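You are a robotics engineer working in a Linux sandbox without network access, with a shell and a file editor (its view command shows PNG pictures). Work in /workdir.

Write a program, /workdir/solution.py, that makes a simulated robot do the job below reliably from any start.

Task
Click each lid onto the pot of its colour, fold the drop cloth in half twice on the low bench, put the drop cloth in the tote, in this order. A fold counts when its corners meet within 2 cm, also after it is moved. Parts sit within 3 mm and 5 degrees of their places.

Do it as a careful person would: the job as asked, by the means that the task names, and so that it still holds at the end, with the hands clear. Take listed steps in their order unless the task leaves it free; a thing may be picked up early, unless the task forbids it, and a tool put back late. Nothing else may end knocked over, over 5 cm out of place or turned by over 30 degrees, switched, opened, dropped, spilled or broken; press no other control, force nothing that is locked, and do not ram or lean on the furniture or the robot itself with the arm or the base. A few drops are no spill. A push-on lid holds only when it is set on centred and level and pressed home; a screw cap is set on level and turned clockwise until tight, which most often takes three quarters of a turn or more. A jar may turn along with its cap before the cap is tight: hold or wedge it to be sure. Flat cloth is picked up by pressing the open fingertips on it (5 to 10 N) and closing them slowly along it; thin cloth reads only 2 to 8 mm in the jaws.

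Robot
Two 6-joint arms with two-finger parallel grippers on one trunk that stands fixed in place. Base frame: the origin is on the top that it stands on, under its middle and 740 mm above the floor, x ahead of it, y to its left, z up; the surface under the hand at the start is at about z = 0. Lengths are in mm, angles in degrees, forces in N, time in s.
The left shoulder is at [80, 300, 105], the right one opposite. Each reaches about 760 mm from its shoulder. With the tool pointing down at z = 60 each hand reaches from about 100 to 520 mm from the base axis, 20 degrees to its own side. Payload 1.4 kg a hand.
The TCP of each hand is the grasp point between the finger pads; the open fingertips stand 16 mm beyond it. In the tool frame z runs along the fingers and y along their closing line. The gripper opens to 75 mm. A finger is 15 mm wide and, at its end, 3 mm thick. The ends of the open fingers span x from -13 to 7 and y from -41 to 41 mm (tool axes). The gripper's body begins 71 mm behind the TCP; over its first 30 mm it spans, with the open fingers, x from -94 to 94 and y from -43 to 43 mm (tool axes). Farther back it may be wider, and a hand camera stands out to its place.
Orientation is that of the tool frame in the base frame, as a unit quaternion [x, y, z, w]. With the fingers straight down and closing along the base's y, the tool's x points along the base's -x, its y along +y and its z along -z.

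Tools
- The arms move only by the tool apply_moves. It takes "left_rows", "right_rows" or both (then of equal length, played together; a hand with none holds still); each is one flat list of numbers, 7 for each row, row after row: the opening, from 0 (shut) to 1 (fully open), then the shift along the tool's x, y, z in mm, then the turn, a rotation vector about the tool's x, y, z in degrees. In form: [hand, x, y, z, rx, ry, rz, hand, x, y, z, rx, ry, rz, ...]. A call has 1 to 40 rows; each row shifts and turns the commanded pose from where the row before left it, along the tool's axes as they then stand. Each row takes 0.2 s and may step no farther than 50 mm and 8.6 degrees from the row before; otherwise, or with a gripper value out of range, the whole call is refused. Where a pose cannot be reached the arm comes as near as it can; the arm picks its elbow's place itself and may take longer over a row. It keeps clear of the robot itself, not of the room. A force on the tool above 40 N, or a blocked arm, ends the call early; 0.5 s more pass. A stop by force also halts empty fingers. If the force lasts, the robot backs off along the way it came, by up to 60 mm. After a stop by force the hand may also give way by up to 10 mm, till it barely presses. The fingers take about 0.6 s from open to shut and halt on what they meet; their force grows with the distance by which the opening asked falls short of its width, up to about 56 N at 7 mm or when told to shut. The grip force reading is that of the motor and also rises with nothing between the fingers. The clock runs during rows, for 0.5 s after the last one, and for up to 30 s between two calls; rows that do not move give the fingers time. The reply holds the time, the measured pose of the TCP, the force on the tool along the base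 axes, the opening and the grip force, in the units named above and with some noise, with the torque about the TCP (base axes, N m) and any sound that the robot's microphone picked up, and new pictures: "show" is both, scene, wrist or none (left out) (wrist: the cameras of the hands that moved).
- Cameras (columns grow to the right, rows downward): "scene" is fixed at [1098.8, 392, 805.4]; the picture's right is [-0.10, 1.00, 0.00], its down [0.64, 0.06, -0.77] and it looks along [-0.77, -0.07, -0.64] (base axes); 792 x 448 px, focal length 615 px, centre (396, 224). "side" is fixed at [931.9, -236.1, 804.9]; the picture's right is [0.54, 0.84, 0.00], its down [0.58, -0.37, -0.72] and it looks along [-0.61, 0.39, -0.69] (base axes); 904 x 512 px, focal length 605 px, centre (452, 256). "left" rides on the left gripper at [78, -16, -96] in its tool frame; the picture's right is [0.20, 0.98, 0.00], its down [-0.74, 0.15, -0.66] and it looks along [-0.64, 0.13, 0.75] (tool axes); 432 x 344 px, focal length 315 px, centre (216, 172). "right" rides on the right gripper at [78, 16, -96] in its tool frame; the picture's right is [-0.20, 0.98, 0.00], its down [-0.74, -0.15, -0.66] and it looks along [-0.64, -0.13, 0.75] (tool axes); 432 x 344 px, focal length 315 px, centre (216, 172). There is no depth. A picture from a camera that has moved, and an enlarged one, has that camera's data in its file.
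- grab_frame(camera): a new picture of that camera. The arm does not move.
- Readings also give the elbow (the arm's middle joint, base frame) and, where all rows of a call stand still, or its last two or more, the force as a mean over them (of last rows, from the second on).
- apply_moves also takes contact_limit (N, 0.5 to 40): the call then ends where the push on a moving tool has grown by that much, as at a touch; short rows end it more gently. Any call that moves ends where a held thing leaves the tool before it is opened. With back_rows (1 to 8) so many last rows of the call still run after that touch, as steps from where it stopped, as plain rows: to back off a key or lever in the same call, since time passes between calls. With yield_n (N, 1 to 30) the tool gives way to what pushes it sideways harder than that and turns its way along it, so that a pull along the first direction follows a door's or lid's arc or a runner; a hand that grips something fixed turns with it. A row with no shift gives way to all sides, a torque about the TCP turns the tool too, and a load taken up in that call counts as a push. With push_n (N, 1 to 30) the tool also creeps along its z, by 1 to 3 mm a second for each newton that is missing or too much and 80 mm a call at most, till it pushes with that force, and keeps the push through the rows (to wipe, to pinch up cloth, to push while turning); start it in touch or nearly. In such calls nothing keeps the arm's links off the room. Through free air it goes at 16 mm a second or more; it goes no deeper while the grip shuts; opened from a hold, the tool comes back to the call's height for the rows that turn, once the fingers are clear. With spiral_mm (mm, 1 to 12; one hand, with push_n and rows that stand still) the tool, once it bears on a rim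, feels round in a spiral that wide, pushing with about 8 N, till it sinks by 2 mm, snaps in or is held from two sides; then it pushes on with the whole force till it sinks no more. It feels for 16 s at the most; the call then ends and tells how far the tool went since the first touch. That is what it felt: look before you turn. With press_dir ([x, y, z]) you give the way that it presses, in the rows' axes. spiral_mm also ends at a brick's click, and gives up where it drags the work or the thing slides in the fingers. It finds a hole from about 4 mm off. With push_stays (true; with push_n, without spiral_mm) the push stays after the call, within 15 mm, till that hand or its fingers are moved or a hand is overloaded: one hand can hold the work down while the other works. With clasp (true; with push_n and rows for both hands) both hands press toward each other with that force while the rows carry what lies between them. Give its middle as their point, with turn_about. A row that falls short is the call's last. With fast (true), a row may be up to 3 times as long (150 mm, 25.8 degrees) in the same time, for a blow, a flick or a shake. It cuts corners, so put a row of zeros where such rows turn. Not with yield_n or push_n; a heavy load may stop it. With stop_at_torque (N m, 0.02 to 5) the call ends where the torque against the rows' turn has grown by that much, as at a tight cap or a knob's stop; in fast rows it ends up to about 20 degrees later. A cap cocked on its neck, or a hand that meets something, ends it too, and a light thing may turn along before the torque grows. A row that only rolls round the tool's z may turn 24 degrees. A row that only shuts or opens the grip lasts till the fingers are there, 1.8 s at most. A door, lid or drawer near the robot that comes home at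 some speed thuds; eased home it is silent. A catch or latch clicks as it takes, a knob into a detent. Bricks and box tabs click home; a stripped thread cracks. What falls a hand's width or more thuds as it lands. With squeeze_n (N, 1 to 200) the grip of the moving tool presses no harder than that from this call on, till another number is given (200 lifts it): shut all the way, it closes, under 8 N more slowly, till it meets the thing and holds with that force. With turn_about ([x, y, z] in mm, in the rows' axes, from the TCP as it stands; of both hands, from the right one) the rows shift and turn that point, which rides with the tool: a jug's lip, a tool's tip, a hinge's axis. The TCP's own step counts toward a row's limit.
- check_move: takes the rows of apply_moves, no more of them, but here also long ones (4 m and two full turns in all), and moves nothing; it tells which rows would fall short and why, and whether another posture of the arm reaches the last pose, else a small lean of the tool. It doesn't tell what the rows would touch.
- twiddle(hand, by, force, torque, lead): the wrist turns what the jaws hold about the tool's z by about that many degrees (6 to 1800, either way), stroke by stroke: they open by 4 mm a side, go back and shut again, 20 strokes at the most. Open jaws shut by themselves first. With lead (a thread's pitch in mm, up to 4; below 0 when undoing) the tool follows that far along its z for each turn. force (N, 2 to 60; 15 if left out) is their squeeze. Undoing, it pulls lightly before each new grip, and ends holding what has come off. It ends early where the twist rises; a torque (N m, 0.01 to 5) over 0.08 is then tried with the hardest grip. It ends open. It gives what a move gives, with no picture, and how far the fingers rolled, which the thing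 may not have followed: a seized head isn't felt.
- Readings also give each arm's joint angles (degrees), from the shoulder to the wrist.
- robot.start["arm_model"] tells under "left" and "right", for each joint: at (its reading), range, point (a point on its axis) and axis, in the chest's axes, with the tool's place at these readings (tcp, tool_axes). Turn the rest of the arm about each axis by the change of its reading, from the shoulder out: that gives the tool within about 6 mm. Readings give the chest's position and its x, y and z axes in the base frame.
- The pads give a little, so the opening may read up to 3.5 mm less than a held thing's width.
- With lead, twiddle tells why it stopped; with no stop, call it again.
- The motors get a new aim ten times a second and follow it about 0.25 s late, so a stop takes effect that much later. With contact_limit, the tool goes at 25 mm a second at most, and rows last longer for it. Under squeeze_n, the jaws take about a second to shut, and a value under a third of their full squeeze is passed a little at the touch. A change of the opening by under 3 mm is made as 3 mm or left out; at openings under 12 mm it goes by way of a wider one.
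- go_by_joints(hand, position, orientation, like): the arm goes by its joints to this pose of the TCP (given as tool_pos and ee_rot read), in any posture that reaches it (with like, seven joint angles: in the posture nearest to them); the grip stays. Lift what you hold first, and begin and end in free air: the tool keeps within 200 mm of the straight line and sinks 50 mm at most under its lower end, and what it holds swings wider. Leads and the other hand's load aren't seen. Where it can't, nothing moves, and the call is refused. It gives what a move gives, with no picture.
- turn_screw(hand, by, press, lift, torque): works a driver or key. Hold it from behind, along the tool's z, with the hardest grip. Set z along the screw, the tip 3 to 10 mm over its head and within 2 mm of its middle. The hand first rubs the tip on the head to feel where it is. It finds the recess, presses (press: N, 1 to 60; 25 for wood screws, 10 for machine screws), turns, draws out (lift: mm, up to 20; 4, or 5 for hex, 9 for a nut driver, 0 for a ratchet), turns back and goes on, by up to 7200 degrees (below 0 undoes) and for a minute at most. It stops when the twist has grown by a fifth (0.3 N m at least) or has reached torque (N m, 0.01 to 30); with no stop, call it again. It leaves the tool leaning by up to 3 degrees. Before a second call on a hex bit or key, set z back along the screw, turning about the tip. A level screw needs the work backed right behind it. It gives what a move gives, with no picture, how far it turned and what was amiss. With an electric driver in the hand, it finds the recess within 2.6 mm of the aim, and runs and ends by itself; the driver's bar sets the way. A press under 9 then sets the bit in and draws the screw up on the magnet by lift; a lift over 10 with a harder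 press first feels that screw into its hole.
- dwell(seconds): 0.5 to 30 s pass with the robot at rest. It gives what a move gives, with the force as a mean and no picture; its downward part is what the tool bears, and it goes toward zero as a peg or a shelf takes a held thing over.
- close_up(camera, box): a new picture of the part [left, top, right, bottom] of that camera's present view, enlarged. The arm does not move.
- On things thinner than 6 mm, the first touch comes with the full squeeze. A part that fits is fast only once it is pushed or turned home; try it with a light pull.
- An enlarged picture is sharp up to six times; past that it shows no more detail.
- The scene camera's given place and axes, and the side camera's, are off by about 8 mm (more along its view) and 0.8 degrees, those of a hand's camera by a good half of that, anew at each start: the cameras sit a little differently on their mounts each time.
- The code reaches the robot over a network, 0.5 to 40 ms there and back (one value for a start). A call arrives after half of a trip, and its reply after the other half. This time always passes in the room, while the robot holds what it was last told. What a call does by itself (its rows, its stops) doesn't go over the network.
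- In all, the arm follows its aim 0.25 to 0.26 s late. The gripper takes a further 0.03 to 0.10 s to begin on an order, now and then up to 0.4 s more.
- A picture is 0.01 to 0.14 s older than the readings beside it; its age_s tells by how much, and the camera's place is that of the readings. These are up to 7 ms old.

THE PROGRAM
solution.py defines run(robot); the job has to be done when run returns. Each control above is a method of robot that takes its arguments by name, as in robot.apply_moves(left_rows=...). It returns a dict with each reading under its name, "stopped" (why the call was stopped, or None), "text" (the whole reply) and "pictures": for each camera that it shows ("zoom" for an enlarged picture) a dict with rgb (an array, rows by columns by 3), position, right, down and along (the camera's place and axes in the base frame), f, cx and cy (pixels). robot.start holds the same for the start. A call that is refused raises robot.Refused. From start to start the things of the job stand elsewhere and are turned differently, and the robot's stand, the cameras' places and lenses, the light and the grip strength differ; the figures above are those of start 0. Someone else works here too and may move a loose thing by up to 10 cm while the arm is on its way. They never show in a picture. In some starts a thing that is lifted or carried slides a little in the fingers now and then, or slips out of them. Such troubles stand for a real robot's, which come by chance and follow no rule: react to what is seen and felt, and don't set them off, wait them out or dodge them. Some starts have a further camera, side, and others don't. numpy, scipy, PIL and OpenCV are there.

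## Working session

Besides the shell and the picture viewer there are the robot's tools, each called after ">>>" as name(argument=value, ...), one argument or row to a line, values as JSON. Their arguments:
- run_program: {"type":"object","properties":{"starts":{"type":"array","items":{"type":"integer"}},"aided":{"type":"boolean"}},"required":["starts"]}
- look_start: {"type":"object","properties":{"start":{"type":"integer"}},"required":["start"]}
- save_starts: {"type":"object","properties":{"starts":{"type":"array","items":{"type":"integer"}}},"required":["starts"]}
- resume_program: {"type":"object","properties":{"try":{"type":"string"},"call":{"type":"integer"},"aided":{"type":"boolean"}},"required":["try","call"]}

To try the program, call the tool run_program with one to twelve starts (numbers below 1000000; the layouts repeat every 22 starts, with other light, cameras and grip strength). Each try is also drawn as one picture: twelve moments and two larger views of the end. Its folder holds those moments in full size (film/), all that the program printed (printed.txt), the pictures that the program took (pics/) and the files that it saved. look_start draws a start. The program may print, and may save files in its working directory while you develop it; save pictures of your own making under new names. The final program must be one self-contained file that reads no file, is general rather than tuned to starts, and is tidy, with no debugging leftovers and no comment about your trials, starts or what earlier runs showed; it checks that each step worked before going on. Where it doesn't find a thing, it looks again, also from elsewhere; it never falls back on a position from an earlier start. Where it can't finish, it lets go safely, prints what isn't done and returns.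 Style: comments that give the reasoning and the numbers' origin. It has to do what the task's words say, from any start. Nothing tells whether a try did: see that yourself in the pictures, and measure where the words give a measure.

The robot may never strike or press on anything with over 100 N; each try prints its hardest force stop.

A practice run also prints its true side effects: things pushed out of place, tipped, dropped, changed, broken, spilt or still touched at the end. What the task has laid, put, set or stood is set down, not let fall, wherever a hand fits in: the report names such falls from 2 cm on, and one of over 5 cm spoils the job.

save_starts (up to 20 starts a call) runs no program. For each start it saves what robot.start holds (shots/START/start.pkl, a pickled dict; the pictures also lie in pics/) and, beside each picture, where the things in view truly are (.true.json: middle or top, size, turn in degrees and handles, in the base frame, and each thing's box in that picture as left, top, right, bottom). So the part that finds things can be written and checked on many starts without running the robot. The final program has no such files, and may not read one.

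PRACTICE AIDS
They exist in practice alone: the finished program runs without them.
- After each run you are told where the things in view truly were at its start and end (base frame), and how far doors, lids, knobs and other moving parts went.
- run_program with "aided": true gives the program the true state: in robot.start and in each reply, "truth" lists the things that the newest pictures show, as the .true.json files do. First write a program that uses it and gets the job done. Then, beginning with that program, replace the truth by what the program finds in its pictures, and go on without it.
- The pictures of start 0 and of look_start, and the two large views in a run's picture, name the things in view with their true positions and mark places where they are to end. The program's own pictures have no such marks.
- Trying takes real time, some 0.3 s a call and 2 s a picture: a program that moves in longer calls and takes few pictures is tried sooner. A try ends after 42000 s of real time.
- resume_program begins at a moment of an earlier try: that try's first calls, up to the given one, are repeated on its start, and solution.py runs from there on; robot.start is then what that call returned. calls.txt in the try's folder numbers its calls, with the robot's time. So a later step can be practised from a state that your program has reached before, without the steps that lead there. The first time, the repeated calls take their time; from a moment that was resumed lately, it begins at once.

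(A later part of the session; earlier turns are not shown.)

```bash
cd /workdir && cat dev/devtools.py; cat dev/pl11.py; cat dev/ks.py; grep -E "frame|##" runs/061_start4/notes.txt | tail -12 | cut -c1-220; ls runs | tail -30
```

```text
import pickle, time, traceback, sys, os
np.set_printoptions(precision=1, suppress=True, linewidth=170)
_take = Mover.take
def take(self, reply):
    _take(self, reply)
    extra = [l for l in reply['text'].split('\n') if not any(l.startswith(a) for a in ('clock', 'stops so far', 'left_', 'right_', 'chest', 'left joints', 'right joints', 'pics/', 'picture', 'Picture'))]
    if (extra or reply['stopped']) and not os.environ.get('QUIET'): note('   !', reply['clock'], reply['stopped'], [e[:150] for e in extra])
Mover.take = take
def slim(r):
    return dict(r, pictures={c: dict(p, rgb=int(p['rgb'].sum(dtype=np.int64))) for c, p in r.get('pictures', {}).items()})
class Recorder:
    def __init__(s, robot):
        s._r = robot; s.start = robot.start; s.Refused = robot.Refused; s.n = 0
        s._f = open('replies.pkl', 'wb'); pickle.dump(('start', {}, slim(robot.start)), s._f); s.truth = robot.start.get('truth')
    def __getattr__(s, name):
        def call(**k):
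            r = getattr(s._r, name)(**k); s.n += 1; CALLS[0] = s.n
            pickle.dump((name, k, slim(r)), s._f); s._f.flush()
            if r.get('truth'): s.truth = r['truth']
            return r
        return call
def run(robot):
    main(robot if type(robot).__name__ == 'Replay' else Recorder(robot))
LOG = []
def note(*a):
    line = ' '.join('%.2f' % x if isinstance(x, float) else str(x) for x in a)
    if os.environ.get('QUIET'): return
    if os.path.basename(os.getcwd()) == 'dev': print(line)
    else: open('notes.txt', 'a').write('%d: %s\n' % (CALLS[0], line))
CALLS = [0]
class _P(pickle.Pickler):
    def persistent_id(s, o):
        if isinstance(o, type) and globals().get(o.__name__) is o and o.__module__ == _P.__module__: return o.__name__
        if isinstance(o, Recorder): return 'robot'
def save(m, name='state', **more):
    m.__dict__.update(more); m.sightings = []
    for s in [*m.wide.values(), *m.mounts.values()]: s.__dict__.pop('scores', None); s.__dict__.pop('tints', None)
    _P(open(name + '.pkl', 'wb')).dump(m.__dict__); print('saved', name, 'after own call', CALLS[0])
def load(robot, run, kind, name='state'):
    import glob
    class U(pickle.Unpickler):
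        def persistent_load(s, n): return robot if n == 'robot' else globals()[n]
    d = U(open(glob.glob('/workdir/runs/%s*/%s.pkl' % (run, name))[0], 'rb')).load()
    m = kind.__new__(kind); m.__dict__.update(d)
    for u in m.cameras.values(): u.expected = u.value.copy(); u.give = u.give * 0.05
    return m
def cloth(m, text=''):
    t = [t for t in m.robot.truth if t['name'] == 'drop cloth']
    if not t: print(text, 'cloth not in view'); return None
    c = np.array(t[0]['own_corners']); print(text, 't=%.0f' % m.reply['clock'], c.astype(int).tolist(), 'sides', norm(c - np.roll(c, -1, 0)), 'open', t[0]['lies_open'], 'top', t[0]['top_z']); return c
def peek(m, text='', box=None):
    n = 'side' if 'side' in m.wide else 'scene'
    m.robot.grab_frame(camera=n); return cloth(m, text)
def keep(m, shot, tag=''):
    if os.path.basename(os.getcwd()) == 'dev' or not m.robot.truth: return
    t = [t for t in m.robot.truth if t['name'] == 'drop cloth']
    d = dict(rgb=shot.rgb, place=shot.place, axes=shot.axes, f=shot.f, centre=shot.centre, hidden=np.packbits(shot.hidden > 0), hand=isinstance(shot, HandShot), tag=tag, call=CALLS[0],
             corners=np.array(t[0]['own_corners']) if t else None, middle=t[0]['centre'] if t else None)
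    pickle.dump(d, open('kept.pkl', 'ab'))
from lay import *
lib.note=lambda *a:None
F=pickle.load(open('folds.pkl','rb'))
for n in range(22):
    m=layout(n,lib.Stower);far,near=m.far,m.near
    side=m.side_of(Frames(*F[n]));edge=Frames(side(200),side.yaw+np.pi,-side.side)
    lower={a:m.corner_of(a,edge,240) for a in m.arms}
    corner,pinch,stops=m.plan_stow(lower);a=m.left;t=m.tote
    st=m.strain_at_bench(a,pinch.place(corner)+20*unit(corner.place-a.base),corner.inward+np.pi,spread=20,alone=True)[0];print(st,end=' ')
    if st>25:
        way=unit(edge(165,240)-edge(0,0));edge.origin=edge.origin+95*way;lower={a:m.corner_of(a,edge,240) for a in m.arms};corner,pinch,stops=m.plan_stow(lower)
        print(m.strain_at_bench(a,pinch.place(corner)+20*unit(corner.place-a.base),corner.inward+np.pi,spread=20,alone=True)[0],end=' ')
    m.right.reading=np.array([-60,-32,12,-10,0,0])*DEG
    try:
        tool=m.plan_touch(a,pinch.place(corner),corner.inward+pinch.yaw,opening=pinch.opening,spread=20)
        q=a.for_tip(pinch.place(corner)+30*(UP+along(corner.inward)),tool);a.reading=a.read_angles(q)
        a.hold=Hold(a,corner,pinch);P=m.plan_drag(a,stops,corner.inward)
    except Trouble as e: print(n,corner,e);continue
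    path=through(P,12);pl,tl=a.forward(path);tips=pl+tl@TIP
    tail=a.tip+HITCH*along(corner.inward);worst=0
    for tip in tips: tail=tip+HITCH*unit(at_height(tail-tip,0))
    rot=heading(tail-tip)-corner.inward
    Q=np.array([edge(0,240),edge(165,240),edge(0,0),edge(165,0)]);Q=(Q-pinch.place(corner))@turn(2,rot).T+tip
    ax=t.axes*np.sign(t.axes[0,0])
    print(n,corner.place[:2],'yaw %.0f'%(wrap(yaw_of(tool)-corner.inward)/DEG),pinch.opening,'tilt',np.arccos(np.clip(-tl[11::12,2,2],-1,1))/DEG,'clear',m.clearance(a,path,touch=30).reshape(-1,12).min(1),'end',((tip-t.place)@ax)[:2],'V,M',((Q-t.place)@ax)[:2,:2].ravel(),'z',tips[:,2].reshape(-1,12).min(1))
"""ks.py RUN regex cols [width]: kept shots whose 'name tag H|F' matches; fixed ones cropped round the cloth"""
from kept import *
import re
cols=int(sys.argv[3]);W=int(sys.argv[4]) if len(sys.argv)>4 else 1700//cols
ims=[]
for s in shots(sys.argv[1]):
    t='%s %s %s'%(s.name,s.tag,'H' if s.hand else 'F')
    if not re.search(sys.argv[2],t): continue
    im=s.rgb
    if not s.hand and s.corners is not None:
        P=np.vstack([s.corners,[s.middle],2*np.array(s.middle)-s.corners]);u=s.pixel(P);c=(u.min(0)+u.max(0))/2;h=max(np.ptp(u[:,0])/2,np.ptp(u[:,1])/2/.8)+90/s.mm_per_pixel(P.mean(0));k=W/2/h
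        im=cv2.warpAffine(im,np.array([[k,0,W/2-k*c[0]],[0,k,W*.4-k*c[1]]]),(W,int(W*.8)),flags=cv2.INTER_CUBIC)
    else: im=cv2.resize(im,(W,int(W*im.shape[0]/im.shape[1])),interpolation=cv2.INTER_AREA)[:int(W*.8)].copy()
    ims.append(label(im,t[4:-2]))
print(len(ims));sheet(ims,cols,'/workdir/view/a.png')
65: ## half t=946 [[607, 246, 260], [453, -7, 265], [230, 83, 4], [400, 387, 1]] sides [296 354 348 360] [('l', 0, 4, 1.7, 'r'), ('r', 1, 13, 1.4, 'r')]
79: ## hang t=968 [[314, 427, 514], [167, 167, 506], [203, 149, 19], [367, 447, 46]] sides [298 488 341 471] [('l', 0, 5, 1.7, 'r'), ('r', 1, 11, 1.4, 'r')]
84: ## half t=975 [[611, 255, 257], [458, 5, 252], [215, 110, 4], [392, 411, 1]] sides [293 362 349 371] [('l', 0, 4, 1.7, 'r'), ('r', 1, 13, 1.4, 'r')]
98: ## hang t=997 [[305, 421, 521], [160, 161, 517], [176, 143, 28], [356, 437, 52]] sides [297 489 345 472] [('l', 0, 6, 1.7, 'r'), ('r', 1, 12, 1.4, 'r')]
103: ## half t=1005 [[610, 250, 262], [455, 1, 262], [230, 89, 5], [399, 393, 1]] sides [293 352 347 364] [('l', 0, 5, 1.7, 'r'), ('r', 1, 14, 1.4, 'r')]
117: ## hang t=1026 [[315, 426, 517], [165, 168, 506], [196, 157, 17], [368, 450, 49]] sides [298 490 341 471] [('l', 0, 5, 1.7, 'r'), ('r', 1, 12, 1.4, 'r')]
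122: ## half t=1034 [[612, 257, 261], [457, 5, 257], [225, 106, 6], [393, 411, 1]] sides [295 356 348 373] [('l', 0, 5, 1.7, 'r'), ('r', 1, 13, 1.4, 'r')]
138: ## placed t=1055 [[399, 391, 11], [243, 121, 19], [220, 108, 3], [393, 416, 1]] sides [311  30 353  27] [('l', 0, 5, 1.7, 'r'), ('r', 1, 10, 1.4, 'r')]
142: ## folded t=1058 [[391, 415, 8], [231, 112, 7], [221, 108, 3], [392, 416, 1]] sides [342  11 352   7] []
168: ## side 237 t=1097 [[387, 398, 8], [228, 116, 33], [234, 112, 16], [388, 401, 1]] sides [324  18 327   7] [('l', 2, 1, 2.4, 'r'), ('r', 2, 219, 1.7, 'r')]
174: ## dragged t=1103 [[310, 283, 8], [220, 76, 212], [224, 70, 196], [311, 287, 1]] sides [304  17 304   8] [('l', 2, 3, 2.4, 'r'), ('r', 2, 189, 1.7, 'r')]
177: ## over t=1108 [[309, 283, 8], [277, 167, 82], [288, 170, 66], [310, 286, 1]] sides [141  19 134   7] [('l', 2, 4, 2.4, 'r'), ('r', 2, 190, 1.4, 'r')]
058_start4
059_start4
060_start4
061_start4
062_start4
063_start4
064_start4
065_start4
066_start4
067_start4
068_start4
069_start4
070_start4
071_start4
072_start4
073_start4
074_start4
075_start4
076_start4
077_start4
078_start4
079_start0
079_start16
079_start17
079_start2
079_start20
079_start8
080_start16
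080_start4
080_start8
```

```bash
cd /workdir && cat src/e_lids.py; cat dev/lay.py dev/pl.py
```

```text
# ----------------------------------------------------------------------------
# The lids
# ----------------------------------------------------------------------------

LID_JAW = 64.0  # 7 mm of air on each side of a lid, and still clear of its neighbours
RIM = BOARD_TOP + Pot.HEIGHT
SINK = 7.0  # a centred lid drops this far over the rim; the snap is one more mm


def lid_grip(foot, axes, yaw, lean):
    """Fingertip place and tool axes that hold a lid by its wall, the tips 2 mm above its
    foot. The pads' middle line slants 15 degrees to the tool."""
    ahead = 5 * np.tan(np.asarray(lean) - 15 * DEG)[..., None]
    return foot + (along(yaw) * ahead + 2 * UP) @ axes.T, axes @ tool_axes(yaw, lean)


class HeldLid(Lid):
    """A lid in the fingers; grip is its foot and its axes in the tool's frame."""

    def __init__(self, lid, arm):
        super().__init__(lid.colour, lid.place, [1.5, 1.5, 1.5, 2 * DEG, 2 * DEG, 1e-4])
        place, tool = arm.pose
        # Shutting centres the lid between the pads.
        self.grip = (lid.place - place) @ tool * [1, 0, 1], tool.T @ lid.axes

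    def ride(self, shot):
        axis = shot.tool @ self.grip[1][:, 2]
        tilt = unit(np.cross(UP, axis)) * np.arccos(np.clip(axis[2], -1, 1))
        self.pose.expected[:] = self.pose.value[:] = np.r_[shot.tcp + shot.tool @ self.grip[0], tilt]

    def measure(self, shot):
        """Takes the grip from the picture, since the lid may have slid. False if it is gone."""
        for reach in (6, 16):
            self.ride(shot)
            self.pose.give[:5] = np.repeat([reach / 4, reach / 3 * DEG], [3, 2])
            if quality(lock_on(shot, [self], [self.pose], reach)) > 0.5:
                self.grip = (self.place - shot.tcp) @ shot.tool, shot.tool.T @ self.axes
                return True
        return False

    def level_at(self, foot, yaw):
        """The hand's pose that holds the lid level, with its foot there."""
        tool = self.grip[1].T
        tool = turn(2, yaw + np.pi / 2 - heading(tool[:, 1])) @ tool
        return foot - tool @ self.grip[0], tool


class LidFitter(Surveyor):
    def look_closely(self, arm, held=None):
        """A picture that ties the arm to the pots and lids right where it is."""
        shot = self.hand_shot(arm)
        shot.play.value[:] = arm.local
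        shot.update()
        if held:
            held.ride(shot)
        if self.align(shot, 10, [held] if held else []):
            arm.local = shot.play.value.copy()
        return shot

    def plan_lid(self, lid, pot, tried):
        """The arm, the lean and the two yaws with the most room at the lid and at the pot."""
        yaws = np.arange(-180, 180, 10) * DEG
        best = None
        for arm, lean in itertools.product(self.arms, np.arange(-20, 61, 5) * DEG):
            costs = []
            for foot, axes, ignore in ((lid.place, lid.axes, [lid]),
                                       (at_height(pot.place, RIM - SINK), np.eye(3), [lid, pot])):
                tip, tool = lid_grip(foot, axes, yaws, lean + 0 * yaws)
                q = np.array([arm.for_tip(tip + up * UP, tool) for up in (0, 45, 75 - foot[2])])
                room = arm.room_in_joints(q).min(0) / DEG
                gap = self.clearance(arm, q[:2], LID_JAW, ignore, touch=4).min(0)
                cost = np.maximum(12 - room, 0) + np.maximum(10 - gap, 0)
                cost += 2 * np.abs(q[0, :, 4]) + 1.5 * np.abs(q[0, :, 5])
                costs.append(np.where((room > 2.5) & (gap > 1), cost, np.inf))
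            # A retry takes the lid another way.
            for tried_arm, tried_lean, tried_yaw in tried:
                costs[0] += 15 * (tried_arm is arm and abs(tried_lean - lean) < 8 * DEG) * (
                    np.abs(yaws - tried_yaw) < 25 * DEG)
            total = costs[0][:, None] + costs[1] + np.abs(yaws[:, None] - yaws)
            pick, place = np.unravel_index(total.argmin(), total.shape)
            cost = total.min() + abs(lean / DEG - 5) / 4 + norm(self.board - arm.base) / 15
            if np.isfinite(cost) and (best is None or cost < best[0]):
                best = cost, arm, lean, yaws[pick], yaws[place]
        if best is None:
            raise Trouble(f"the {lid.colour} lid lies out of reach")
        return best[1:]

    def pick_lid(self, arm, lid, yaw, lean):
        self.set_jaws({arm: LID_JAW})
        tip, tool = lid_grip(lid.place, lid.axes, yaw, lean)
        self.travel(arm, arm.for_tip(tip + 45 * lid.axes[:, 2], tool))
        earlier = [s for s in self.sightings if s.body is lid]
        for above in (18, 0):
            shot = self.look_closely(arm)
            seen = match_all(shot, [lid], 4, self.bodies)
            adjust(earlier + seen, [lid.pose])
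            note('lid seen', quality(seen), lid.place, lid.pose.value[3:5] / DEG)
            if quality(seen) < 0.4:
                raise Trouble(f"the {lid.colour} lid is not where it was")
            tip, tool = lid_grip(lid.place, lid.axes, yaw, lean)
            self.straight(arm, tip + above * lid.axes[:, 2] - tool @ TIP, tool, speed=45)
        self.settle(arm, tip, 2.5)
        held = HeldLid(lid, arm)
        self.set_jaws({arm: 0}, 5)
        self.wait(arm, 1)
        note('grip', arm.opening, arm.tip - tip)
        if not 43 < arm.opening < 53:
            raise Trouble(f"the fingers missed the {lid.colour} lid")
        return held

    def off_pot(self, arm, held, pot):
        """Looks, and gives the way from the lid's foot to the middle of the pot's rim."""
        shot = self.look_closely(arm, held)
        if arm.opening < 40 or not held.measure(shot):
            raise Trouble(f"the {held.colour} lid has slipped out")
        # The pot as this very picture shows it: what errors remain then cancel out.
        seen = Pot(pot.colour, pot.place, [0.5, 0.5, 0.2, 1e-4, 1e-4, 1e-4])
        others = [body for body in self.bodies if body is not pot] + [held]
        sightings = trace([shot], seen, others, 3)
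        if sightings and sightings[0].visible > 20 and quality(sightings) < 0.3:
            raise Trouble(f"the {held.colour} pot is not where it was")
        note('off pot', at_height(seen.place, RIM) - held.place, 'tilt', held.axes[:2, 2] / DEG, 'grip', held.grip[0])
        return at_height(seen.place, RIM) - held.place

    def dip(self, arm, depth):
        """Lowers the hand by the shoulder alone. That arc is nearly upright, and no other
        joint stirs in its friction."""
        step = depth / -arm.jacobian(arm.q, arm.tip)[2, 1]
        lead = np.sign(depth) * arm.friction(arm.q)[1]
        aim = arm.aim + np.eye(6)[1] * (step + lead - arm.lead[1])
        arm.lead[1] = lead
        self.send({arm: np.linspace(arm.aim, aim, 6)[1:]})

    def set_lid_on(self, arm, held, pot, yaw):
        """Centres the lid just above the rim and lets it down, till it drops over the rim."""
        for _ in range(5):
            for _ in range(6):
                shift = self.off_pot(arm, held, pot) + 3.5 * UP
                tilt = norm(held.axes[:2, 2])
                if tilt > 3.2 * DEG or norm(shift) > 7:
                    self.straight(arm, *held.level_at(held.place + shift + UP, yaw), speed=30)
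                elif norm(shift[:2]) > 0.9 or abs(shift[2]) > 2.5:
                    self.settle(arm, arm.tip + shift * [1, 1, abs(shift[2]) > 1.5], 0.6)
                else:
                    break
            self.dip(arm, 3.5 - shift[2] + SINK + 6)
            if self.off_pot(arm, held, pot)[2] > SINK / 2:
                return
            self.dip(arm, -SINK - 7)
        raise Trouble(f"the {held.colour} lid does not go over the rim")

    def press_home(self, arm, most):
        """Presses ever harder till the snap is heard."""
        rest, self.sounds = arm.aim, ""
        for force in range(6, most + 1, 4):
            if not self.bear(arm, -force * UP, rest):
                return "snap" in self.sounds
            if "snap" in self.sounds:
                break
        note('pressed', force, self.reply[arm.name + '_force'], self.sounds)
        self.bear(arm, 0 * UP, rest)
        return "snap" in self.sounds

    def lid_on_pot(self, arm, pot):
        """The lid as seen on its pot, or None if it does not sit there, centred and level."""
        lid = Lid(pot.colour, at_height(pot.place, RIM - SINK), [2, 2, 2, 3 * DEG, 3 * DEG, 1e-4])
        shot = self.look_closely(arm, None)
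        sure = quality(lock_on(shot, [lid], [lid.pose], 6))
        off = lid.place - at_height(pot.place, RIM - SINK)
        note('on pot', sure, off, lid.pose.value[3:5] / DEG)
        sits = norm(off[:2]) < 3 and abs(off[2]) < 3 and norm(lid.axes[:2, 2]) < 5 * DEG
        return lid if sure > 0.5 and sits else None

    def press_with_fingertips(self, arm, lid):
        """A push on the lid's middle levels it, which the rigid grip may have kept it from."""
        self.set_jaws({arm: 0}, 4)
        top, tool = lid.place + Lid.HEIGHT * UP, arm.pose[1]
        self.straight(arm, top + 6 * UP - tool @ TIP, speed=40)
        self.settle(arm, top + 4 * UP, 1.5)
        self.dip(arm, 10)
        snapped = self.press_home(arm, 34)
        self.dip(arm, -28)
        self.set_jaws({arm: LID_JAW}, 3)
        return snapped

    def fit_lid(self, colour, tried):
        if colour not in self.lids or colour not in self.pots:
            raise Trouble(f"the {colour} lid or its pot is not in sight")
        lid, pot = self.lids[colour], self.pots[colour]
        arm, lean, yaw, pot_yaw = self.plan_lid(lid, pot, tried)
        tried.append((arm, lean, yaw))
        note(colour, arm.name, lean / DEG, yaw / DEG, pot_yaw / DEG)
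        self.park(square_round(self.board, 160, 40, 20), [self.other(arm)])
        try:
            held = self.pick_lid(arm, lid, yaw, lean)
            del self.lids[colour]
            self.things = self.bodies
            self.carry_lid(arm, held, lid, pot, pot_yaw)
            snapped = self.press_home(arm, 26)
        finally:
            self.set_jaws({arm: LID_JAW}, 3)
            self.dip(arm, -np.clip(85 - arm.tip[2], 5, 70))
        lid = self.lid_on_pot(arm, pot)
        for _ in range(2):
            if lid and not snapped:
                snapped = self.press_with_fingertips(arm, lid)
                lid = self.lid_on_pot(arm, pot)
        if not snapped:
            raise Trouble(f"the {colour} lid has not snapped on")
        self.capped[colour] = lid or Lid(colour, at_height(pot.place, RIM - SINK), Lid.GIVE)
        self.things = self.bodies

    def carry_lid(self, arm, held, lid, pot, yaw):
        """Brings the lid onto its pot; if that fails, back down where it came from."""
        start = arm.pose
        above = RIM + 16
        lift = max(above + 25 * norm(lid.axes[:2, 2]) - lid.place[2], 12)
        raised = start[0] + lift * UP, start[1]

        def move(*poses):
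            lines = [pose_line(a, b) for a, b in zip((arm.pose, *poses), poses)]
            self.follow({arm: np.vstack([arm.inverse(*line) for line in lines])}, 90)

        try:
            move(raised, held.level_at(at_height(pot.place, above), yaw))
            self.set_lid_on(arm, held, pot, yaw)
        except Trouble:
            if arm.opening > 40:
                move((arm.pose[0] + 12 * UP, arm.pose[1]), raised, start)
            raise

    def fit_lids(self):
        """Gives what could not be done."""
        undone = []
        for colour in sorted(HUES, key=lambda c: norm(self.pots[c].place) if c in self.pots else 0):
            tried = []
            for tries_left in range(5, -1, -1):
                try:
                    self.fit_lid(colour, tried)
                    break
                except Trouble as trouble:
                    note('trouble:', trouble)
                    if not tries_left:
                        undone.append(str(trouble))
                    self.look_again(min(self.arms, key=lambda arm: norm(arm.base - self.board)))
        return undone
# synthetic states for all layouts
from pl import *
import lib,copy,types
from lib import *
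LAY=pickle.load(open('layouts.pkl','rb'))
def layout(n,kind=None):
    m=state('049_start4',kind or lib.Folder,'once')
    b,t,yaw=LAY[n];b=np.array([b[0],b[1],0.])
    for k in ('middle','near'): m.__dict__.pop(k,None)
    m.board=b;m.lid_side=np.array([0,-1.,0])
    m.pots={c:Pot(c,b+[dx,36,12],Pot.GIVE) for c,dx in zip('abcd',(-100,-33,33,100))}
    m.capped={c:Lid(c,at_height(p.place,47),Lid.GIVE) for c,p in m.pots.items()};m.lids={}
    m.tote=Tote('blue',np.array([t[0],t[1],0.]),Tote.GIVE,(yaw-90)*DEG);m.things=m.bodies
    for a in m.arms: a.errors.value[:]=0;a.local[:]=0;a.slack=0;a.hold=None
    return m
# planners on saved states
import sys,pickle,glob,time,numpy as np
import lib
np.set_printoptions(precision=0,suppress=True,linewidth=170)
def state(pat,kind,name='state'):
    class U(pickle.Unpickler):
        def persistent_load(s,n): return None if n=='robot' else getattr(lib,n)
    d=U(open(glob.glob('/workdir/runs/%s/%s.pkl'%(pat,name))[0],'rb')).load()
    m=kind.__new__(kind);m.__dict__.update(d);m.__dict__.setdefault('lid_side',np.array([0,-1.,0]));m.things=m.bodies
    return m
if __name__=='__main__':
  for st in (1,5,11,15,16,18,31):
    m=state('035_start%d'%st,lib.Spreader);print(st,m.board_pose[0],m.middle,m.near.name);t=time.time()
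    for f in (lambda:m.plan_tail(m.near,m.far,530),lambda:m.plan_tail(m.far,m.near,560),m.plan_flaps):
        try: f()
        except lib.Trouble as e: print(e)
    print(time.time()-t)
```

```bash
cd /workdir && cat > exp/lab_crease.py <<'E'
def spread(m):
    c=truth_corners(m);d=norm(c[:,None]-c);return 'spread %.0f xy %.0f'%(d.max(),norm((c[:,None]-c)[...,:2]).max())
def find_edge(chart,edge,reach=30):
    steps=np.arange(-reach,reach+.1,1.)
    w=along(edge.inward);side=np.cross(UP,w)
    pts=edge.place+steps[:,None,None]*w+np.arange(-30,31,3)[:,None]*side
    f=(chart.at(chart.cloth,pts+3*w)-chart.at(chart.cloth,pts-3*w)).mean(1)
    k=steps[f>f.max()-.1].mean();note('edge',f.max(),k)
    return Corner(edge.place+k*w,edge.inward)
def take_edge(m,arm,edge,pinch,**o):
    tool,chart=m.approach(arm,edge,pinch,**o)
    seen=find_edge(chart,edge)
    ok=m.close_on(arm,seen,pinch,tool)
    keep(m,m.hand_shot(arm),'shut')
    return seen
def lab(robot,pm,pc,hang=160,way=((-50,8),(90,-45),(150,None))):
    m=load(robot,'061_start4',Stower,'once');m.take(robot.start)
    far,near=m.far,m.near
    frame,width=m.frame_of(m.lower)
    M=Corner(frame(0,width/2),frame.yaw);C=Corner(frame(246,width/2),frame.yaw+np.pi)
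    note('M',M,'C',C,width)
    m.among(m.drapes(50),lambda:m.park(M.place[None],[far]))
    M=take_edge(m,near,M,pm,spread=10,both_ways=True)
    see(m,'M')
    C=take_edge(m,far,C,pc,spread=20,both_ways=True)
    see(m,'C')
    # frame for laying: ahead is toward the far side
    w=-frame.side*along(frame.yaw+np.pi/2)
    t={near:at_height(near.tip,0),far:at_height(far.tip,0)}
    def go(*stops,**o): m.carry({a:[t[a]+x*w+z*UP for x,z in stops] for a in t},**o)
    go((0,60),speed=80);see(m,'lift')
    for a in m.arms: keep(m,m.hand_shot(a),'lift')
    go((0,hang),(way[0][0],hang+35),speed=100,rest=3);see(m,'hang')
    go((way[0][0]+3,hang+way[0][1]),(way[1][0],hang+way[1][1]),speed=110);see(m,'drag')
    go((way[2][0],50),(way[2][0]+15,18),speed=90,rest=1);see(m,'down')
    m.lift_off(m.arms);see(m,'free');note('LAB',spread(m))
    m.carry({a:[at_height(a.tip,110)] for a in m.arms})
    m.among(m.drapes(50),lambda:m.park(square_round(M.place,200,100,0)))
    see(m,'parked');note('LAB',spread(m))
    return m
E
(cat exp/lab_crease.py; cat <<'E'
def main(robot):
    lab(robot,Pinch(16,64,16,0),Pinch(11.5,41,24,np.pi/2,4*DEG))
E
) | sh mk.sh
```

```text
(no output)
```

>>> resume_program(
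  try="061_start4",
  call=659,
  aided=true,
)

```text
start 4: the program crashed; ended at 1080 s after 12 calls; force stops 0; side effects: drop cloth is still touched; picture: runs/081_start4/film.png
truly, at the start (base frame, mm): pot lid middle [443.0, -173.0, 19.0], turned 68.0 degrees; pot lid middle [553.0, -191.0, 19.0], turned 103.0 degrees; pot lid middle [295.0, -189.0, 19.0], turned 90.0 degrees; pot lid middle [365.0, -215.0, 19.0], turned -74.0 degrees; drop cloth middle [460.0, 177.0, 26.0], its own corners [[374.0, 268.0, 1.0], [449.0, 180.0, 1.0], [391.0, 42.0, 1.0], [525.0, 179.0, 1.0]], 17% lying open; low bench top [250.0, 230.0, 0.0], turned 90.0 degrees; tote top [398.0, 597.0, 4.0], turned 105.0 degrees; paint pot board middle [415.0, -135.0, 9.0], turned 90.0 degrees; paint pot strip middle [415.0, -99.0, 33.0], turned 90.0 degrees; tote middle [398.0, 597.0, 30.0], turned 105.0 degrees
truly, at the end (base frame, mm): pot lid middle [443.0, -173.0, 19.0], turned 68.0 degrees; pot lid middle [553.0, -191.0, 19.0], turned 103.0 degrees; pot lid middle [295.0, -189.0, 19.0], turned 90.0 degrees; pot lid middle [365.0, -215.0, 19.0], turned -74.0 degrees; drop cloth middle [402.0, 210.0, 3.0], its own corners [[346.0, 387.0, 2.0], [231.0, 137.0, 6.0], [220.0, 125.0, 4.0], [362.0, 401.0, 1.0]], 47% lying open; low bench top [250.0, 230.0, 0.0], turned 90.0 degrees; tote top [398.0, 597.0, 4.0], turned 105.0 degrees; paint pot board middle [415.0, -135.0, 9.0], turned 90.0 degrees; paint pot strip middle [415.0, -99.0, 33.0], turned 90.0 degrees; tote middle [398.0, 597.0, 30.0], turned 105.0 degrees
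Traceback (most recent call last):
  File "solution.py", line 3090, in run
    main(robot if type(robot).__name__ == 'Replay' else Recorder(robot))
    ~~~~^^^^^^^^^^^^^^^^^^^^^^^^^^^^^^^^^^^^^^^^^^^^^^^^^^^^^^^^^^^^^^^^
  File "solution.py", line 3180, in main
    lab(robot,Pinch(16,64,16,0),Pinch(11.5,41,24,np.pi/2,4*DEG))
    ~~~^^^^^^^^^^^^^^^^^^^^^^^^^^^^^^^^^^^^^^^^^^^^^^^^^^^^^^^^^
  File "solution.py", line 3163, in lab
    C=take_edge(m,far,C,pc,spread=20,both_ways=True)
  File "solution.py", line 3149, in take_edge
    tool,chart=m.approach(arm,edge,pinch,**o)
               ~~~~~~~~~~^^^^^^^^^^^^^^^^^^^^
  File "solution.py", line 2173, in approach
    tool = self.plan_touch(arm, place, corner.inward + pinch.yaw, opening=pinch.opening, **options)
  File "solution.py", line 1738, in plan_touch
    raise Trouble(f"the cloth lies out of the {arm.name} hand's reach")
<run_path>.Trouble: the cloth lies out of the right hand's reach
```

```bash
cd /workdir; cut -c1-220 runs/081_start4/notes.txt; cd dev; python3 ks.py 081_start4 ' F' 4
```

```text
0: M Corner([305.9 265. ] in -30 angle 90 straight 0.00 hems [0. 0.]) C Corner([518.5 141.3] in 150 angle 90 straight 0.00 hems [0. 0.]) 352.24
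4: edge 0.14 26.50
4: pinch left Corner([328.8 251.7] in -30 angle 90 straight 0.00 hems [0. 0.]) yaw -30.18 lean 10.00
7: pressed [-1.8  1.8 -1.1] [-2.1, 0.9, 5.6] level 0.02
9: shut [ 0.2  3.  -0.2] 2.40 59.00
12: ## M t=1080 [[346, 387, 2], [231, 137, 6], [220, 125, 4], [362, 401, 1]] sides [275  16 310  21] [('l', 0, 140, 2.4, 'r')]
2
```

```bash
cd /workdir/dev && python3 ks.py 081_start4 '.' 2 700
```

```text
4
```

View /workdir/view/a.png

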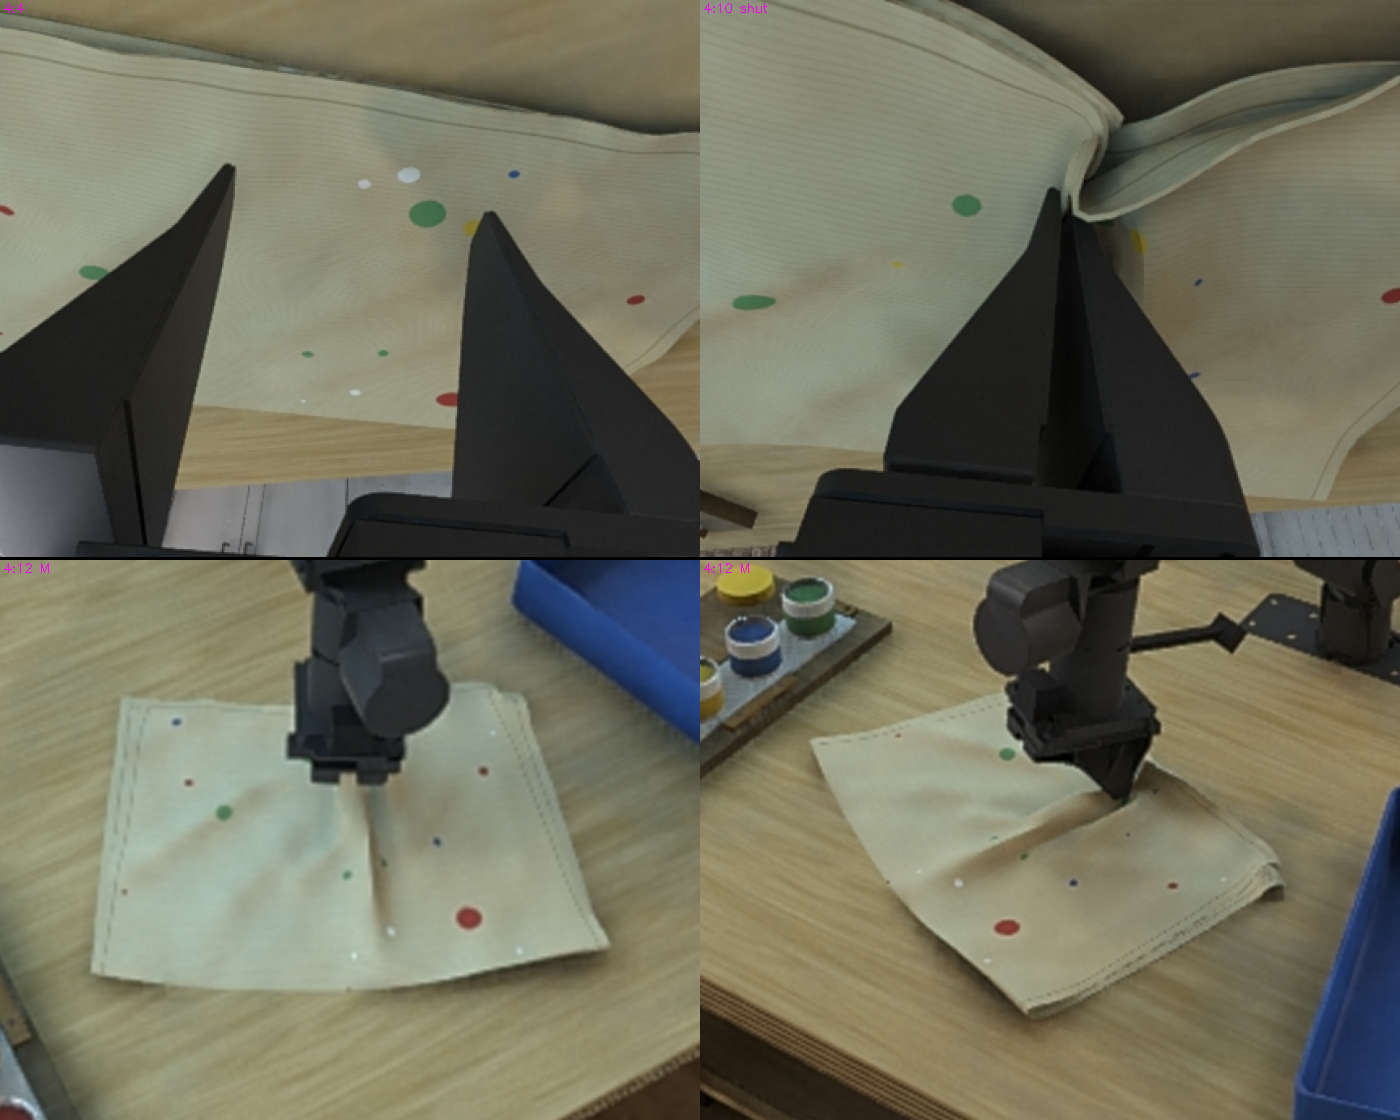

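```bash
cd /workdir/dev && cat > t2.py <<'E'
from pl import *
from lib import *
m=state('061_start4',lib.Stower,'once');far,near=m.far,m.near
frame,width=m.frame_of(m.lower)
M=Corner(frame(0,width/2),frame.yaw);C=Corner(frame(246,width/2),frame.yaw+np.pi)
p=nip(2,1)
for arm,c in ((near,M),(far,C),(far,M),(near,C)):
    for sp in (10,20,30):
        for s in (-1,1):
            cost,t=m.strain_at_bench(arm,p.place(c),c.inward+s*np.pi/2,spread=sp,opening=41,alone=True)
            print(arm.name,c.place[:2],norm((c.place-arm.base)[:2]).round(),sp,s,cost,yaw_of(t[0])/DEG,np.arccos(-t[0][2,2])/DEG)
E
python3 t2.py
```

```text
left [306. 265.] 237.0 10 -1 [1.] -120.17694803714063 0.0
left [306. 265.] 237.0 10 1 [0.] 59.82305196285937 10.000000000000012
left [306. 265.] 237.0 20 -1 [1.] -120.17694803714063 0.0
left [306. 265.] 237.0 20 1 [0.] 59.82305196285937 10.000000000000012
left [306. 265.] 237.0 30 -1 [1.] -120.17694803714063 0.0
left [306. 265.] 237.0 30 1 [0.] 59.82305196285937 10.000000000000012
right [519. 141.] 627.0 10 -1 [inf] 49.823051962859374 19.999999999999993
right [519. 141.] 627.0 10 1 [inf] -130.17694803714062 19.999999999999993
right [519. 141.] 627.0 20 -1 [inf] 39.82305196285936 19.999999999999993
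right [519. 141.] 627.0 20 1 [inf] -140.17694803714065 19.999999999999993
right [519. 141.] 627.0 30 -1 [inf] 29.823051962859374 19.999999999999993
right [519. 141.] 627.0 30 1 [inf] -150.17694803714065 19.999999999999993
right [306. 265.] 611.0 10 -1 [inf] -130.17694803714062 19.999999999999993
right [306. 265.] 611.0 10 1 [4.] 59.82305196285937 40.00000000000001
right [306. 265.] 611.0 20 -1 [inf] -140.17694803714065 19.999999999999993
right [306. 265.] 611.0 20 1 [4.] 59.82305196285937 40.00000000000001
right [306. 265.] 611.0 30 -1 [inf] -150.17694803714062 19.999999999999993
right [306. 265.] 611.0 30 1 [4.] 59.82305196285937 40.00000000000001
left [519. 141.] 475.0 10 -1 [2.] 59.82305196285937 19.999999999999993
left [519. 141.] 475.0 10 1 [2.] -120.17694803714063 4.999999999999992
left [519. 141.] 475.0 20 -1 [2.] 59.82305196285937 19.999999999999993
left [519. 141.] 475.0 20 1 [2.] -120.17694803714063 4.999999999999992
left [519. 141.] 475.0 30 -1 [2.] 59.82305196285937 19.999999999999993
left [519. 141.] 475.0 30 1 [2.] -120.17694803714063 4.999999999999992
```

```bash
cd /workdir && PYTHONPATH=. python3 - <<'E'
from sub import *
sub('exp/lab_crease.py',"f=(chart.at(chart.cloth,pts+3*w)-chart.at(chart.cloth,pts-3*w)).mean(1)\n    k=steps[f>f.max()-.1].mean()","f=np.median(chart.at(chart.pale,pts+4*w)-chart.at(chart.pale,pts-4*w),1)\n    k=steps[f>.8*f.max()].mean()")
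sub('exp/lab_crease.py',"reach=30","reach=20")
sub('f_hands.py',"np.arange(-20, 41, 5 if single else 10))","np.arange(-20, 56, 5 if single else 10))")
sub('exp/lab_crease.py',"    M=take_edge(m,near,M,pm,spread=10,both_ways=True)\n    see(m,'M')\n    C=take_edge(m,far,C,pc,spread=20,both_ways=True)\n    see(m,'C')",
"    M=take_edge(m,near,M,pm,spread=10,both_ways=True,fence=C.place-M.place)\n    see(m,'M')\n    C=take_edge(m,far,C,pc,spread=20,both_ways=True)\n    see(m,'C')")
E
(cat exp/lab_crease.py; cat <<'E'
def main(robot):
    lab(robot,Pinch(11.5,41,24,np.pi/2,4*DEG),Pinch(11.5,41,24,np.pi/2,4*DEG))
E
) | sh mk.sh; cd dev; cat >> t2.py <<'E'
print('---')
t=m.plan_touch(near,p.place(M),M.inward+np.pi/2,spread=10,both_ways=True,opening=41,fence=C.place-M.place,alone=True);print(yaw_of(t)/DEG,np.arccos(-t[2,2])/DEG)
near.reading=near.read_angles(near.for_tip(p.place(M),t));near.grip=0
t=m.plan_touch(far,p.place(C),C.inward+np.pi/2,spread=20,both_ways=True,opening=41);print(yaw_of(t)/DEG,np.arccos(-t[2,2])/DEG,m.gap_between(far,far.for_tip(p.place(C),t)))
E
python3 t2.py | sed -n '/---/,$p'
```

```text
---
59.82305196285937 10.000000000000012
59.82305196285937 45.0 74.05692918107184
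```

>>> resume_program(
  try="061_start4",
  call=659,
  aided=true,
)

```text
start 4: the program crashed; ended at 1109 s after 38 calls; force stops 0; side effects: drop cloth is still touched; picture: runs/082_start4/film.png
truly, at the start (base frame, mm): pot lid middle [443.0, -173.0, 19.0], turned 68.0 degrees; pot lid middle [553.0, -191.0, 19.0], turned 103.0 degrees; pot lid middle [295.0, -189.0, 19.0], turned 90.0 degrees; pot lid middle [365.0, -215.0, 19.0], turned -74.0 degrees; drop cloth middle [460.0, 177.0, 26.0], its own corners [[374.0, 268.0, 1.0], [449.0, 180.0, 1.0], [391.0, 42.0, 1.0], [525.0, 179.0, 1.0]], 17% lying open; low bench top [250.0, 230.0, 0.0], turned 90.0 degrees; tote top [398.0, 597.0, 4.0], turned 105.0 degrees; paint pot board middle [415.0, -135.0, 9.0], turned 90.0 degrees; paint pot strip middle [415.0, -99.0, 33.0], turned 90.0 degrees; tote middle [398.0, 597.0, 30.0], turned 105.0 degrees
truly, at the end (base frame, mm): pot lid middle [443.0, -173.0, 19.0], turned 68.0 degrees; pot lid middle [553.0, -191.0, 19.0], turned 103.0 degrees; pot lid middle [295.0, -189.0, 19.0], turned 90.0 degrees; pot lid middle [365.0, -215.0, 19.0], turned -74.0 degrees; drop cloth middle [398.0, 121.0, 11.0], its own corners [[295.0, 275.0, 1.0], [262.0, 217.0, 1.0], [399.0, 91.0, 1.0], [544.0, 246.0, 1.0]], 38% lying open; low bench top [250.0, 230.0, 0.0], turned 90.0 degrees; tote top [398.0, 597.0, 4.0], turned 105.0 degrees; paint pot strip middle [415.0, -99.0, 33.0], turned 90.0 degrees; paint pot board middle [415.0, -135.0, 9.0], turned 90.0 degrees
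Traceback (most recent call last):
  File "solution.py", line 3090, in run
    main(robot if type(robot).__name__ == 'Replay' else Recorder(robot))
    ~~~~^^^^^^^^^^^^^^^^^^^^^^^^^^^^^^^^^^^^^^^^^^^^^^^^^^^^^^^^^^^^^^^^
  File "solution.py", line 3180, in main
    lab(robot,Pinch(11.5,41,24,np.pi/2,4*DEG),Pinch(11.5,41,24,np.pi/2,4*DEG))
    ~~~^^^^^^^^^^^^^^^^^^^^^^^^^^^^^^^^^^^^^^^^^^^^^^^^^^^^^^^^^^^^^^^^^^^^^^^
  File "solution.py", line 3173, in lab
    go((way[2][0],50),(way[2][0]+15,18),speed=90,rest=1);see(m,'down')
    ~~^^^^^^^^^^^^^^^^^^^^^^^^^^^^^^^^^^^^^^^^^^^^^^^^^^
  File "solution.py", line 3168, in go
    def go(*stops,**o): m.carry({a:[t[a]+x*w+z*UP for x,z in stops] for a in t},**o)
                        ~~~~~~~^^^^^^^^^^^^^^^^^^^^^^^^^^^^^^^^^^^^^^^^^^^^^^^^^^^^^
  File "solution.py", line 1770, in carry
    raise Trouble(f"the cloth was not carried through: {self.stop}")
<run_path>.Trouble: the cloth was not carried through: stopped in row 11 (right hand): the arm was blocked (hand on something outside); the commanded pose is now the measured one
```

```bash
cd /workdir; cut -c1-220 runs/082_start4/notes.txt; cd dev; python3 ks.py 082_start4 '.' 5
```

```text
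0: M Corner([305.9 265. ] in -30 angle 90 straight 0.00 hems [0. 0.]) C Corner([518.5 141.3] in 150 angle 90 straight 0.00 hems [0. 0.]) 352.24
4: edge 0.24 -1.50
4: pinch left Corner([304.6 265.8] in -30 angle 90 straight 0.00 hems [0. 0.]) yaw 59.82 lean 10.00
8: pressed [-3.3  0.4 -1.8] [-1.4, 0.4, 5.9] level -2.36
10: shut [ 0.8 -1.1 -0.2] 1.70 52.80
13: ## M t=1080 [[370, 411, 5], [217, 135, 6], [209, 120, 3], [383, 418, 1]] sides [315  17 345  15] [('l', 1, 158, 1.7, 'r')]
16: edge 0.45 19.50
16: pinch right Corner([501.7 151.1] in 150 angle 90 straight 0.00 hems [0. 0.]) yaw 59.82 lean 45.00
19: pressed [-0.3 -0.8  1.9] [-1.0, -1.7, 8.5] level 4.76
21: shut [-1.7  1.4  4.6] 2.00 59.00
24: ## C t=1094 [[370, 409, 6], [217, 137, 6], [209, 121, 3], [383, 417, 1]] sides [312  18 343  16] [('l', 1, 158, 1.7, 'r'), ('r', 1, 273, 2.0, 'r')]
24: carry {'left': array([317.9, 258.7,  60. ]), 'right': array([490. , 158.5,  60. ])} gap 77.27 clear [43, 19]
27: ## lift t=1096 [[372, 406, 6], [222, 152, 2], [212, 120, 3], [385, 416, 1]] sides [295  33 342  17] [('l', 1, 155, 1.7, 'r'), ('r', 1, 272, 1.7, 'r')]
29: carry {'left': array([343. , 301.9, 195. ]), 'right': array([515.2, 201.8, 195. ])} gap 80.90 clear [101, 64]
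32: ## hang t=1101 [[361, 339, 42], [306, 291, 55], [403, 108, 3], [500, 313, 1]] sides [ 74 213 226 147] [('l', 1, 141, 1.7, 'r'), ('r', 3, 226, 1.7, 'r')]
32: carry {'left': array([272.7, 180.9, 115. ]), 'right': array([444.8,  80.7, 115. ])} gap 68.63 clear [103, 89]
35: ## drag t=1104 [[296, 280, 1], [264, 219, 1], [405, 98, 2], [529, 287, 1]] sides [ 68 185 226 233] [('l', 1, 120, 1.7, 'r'), ('r', 2, 115, 1.7, 'r')]
35: carry {'left': array([235., 116.,  18.]), 'right': array([407.1,  15.9,  18. ])} gap 66.41 clear [59, -19]
36:    ! 1107.60 stopped in row 11 (right hand): the arm was blocked (hand on something outside); the commanded pose is now the measured one ['stopped in row 11 (right hand): the arm was blocked (hand on something outsid
16
```

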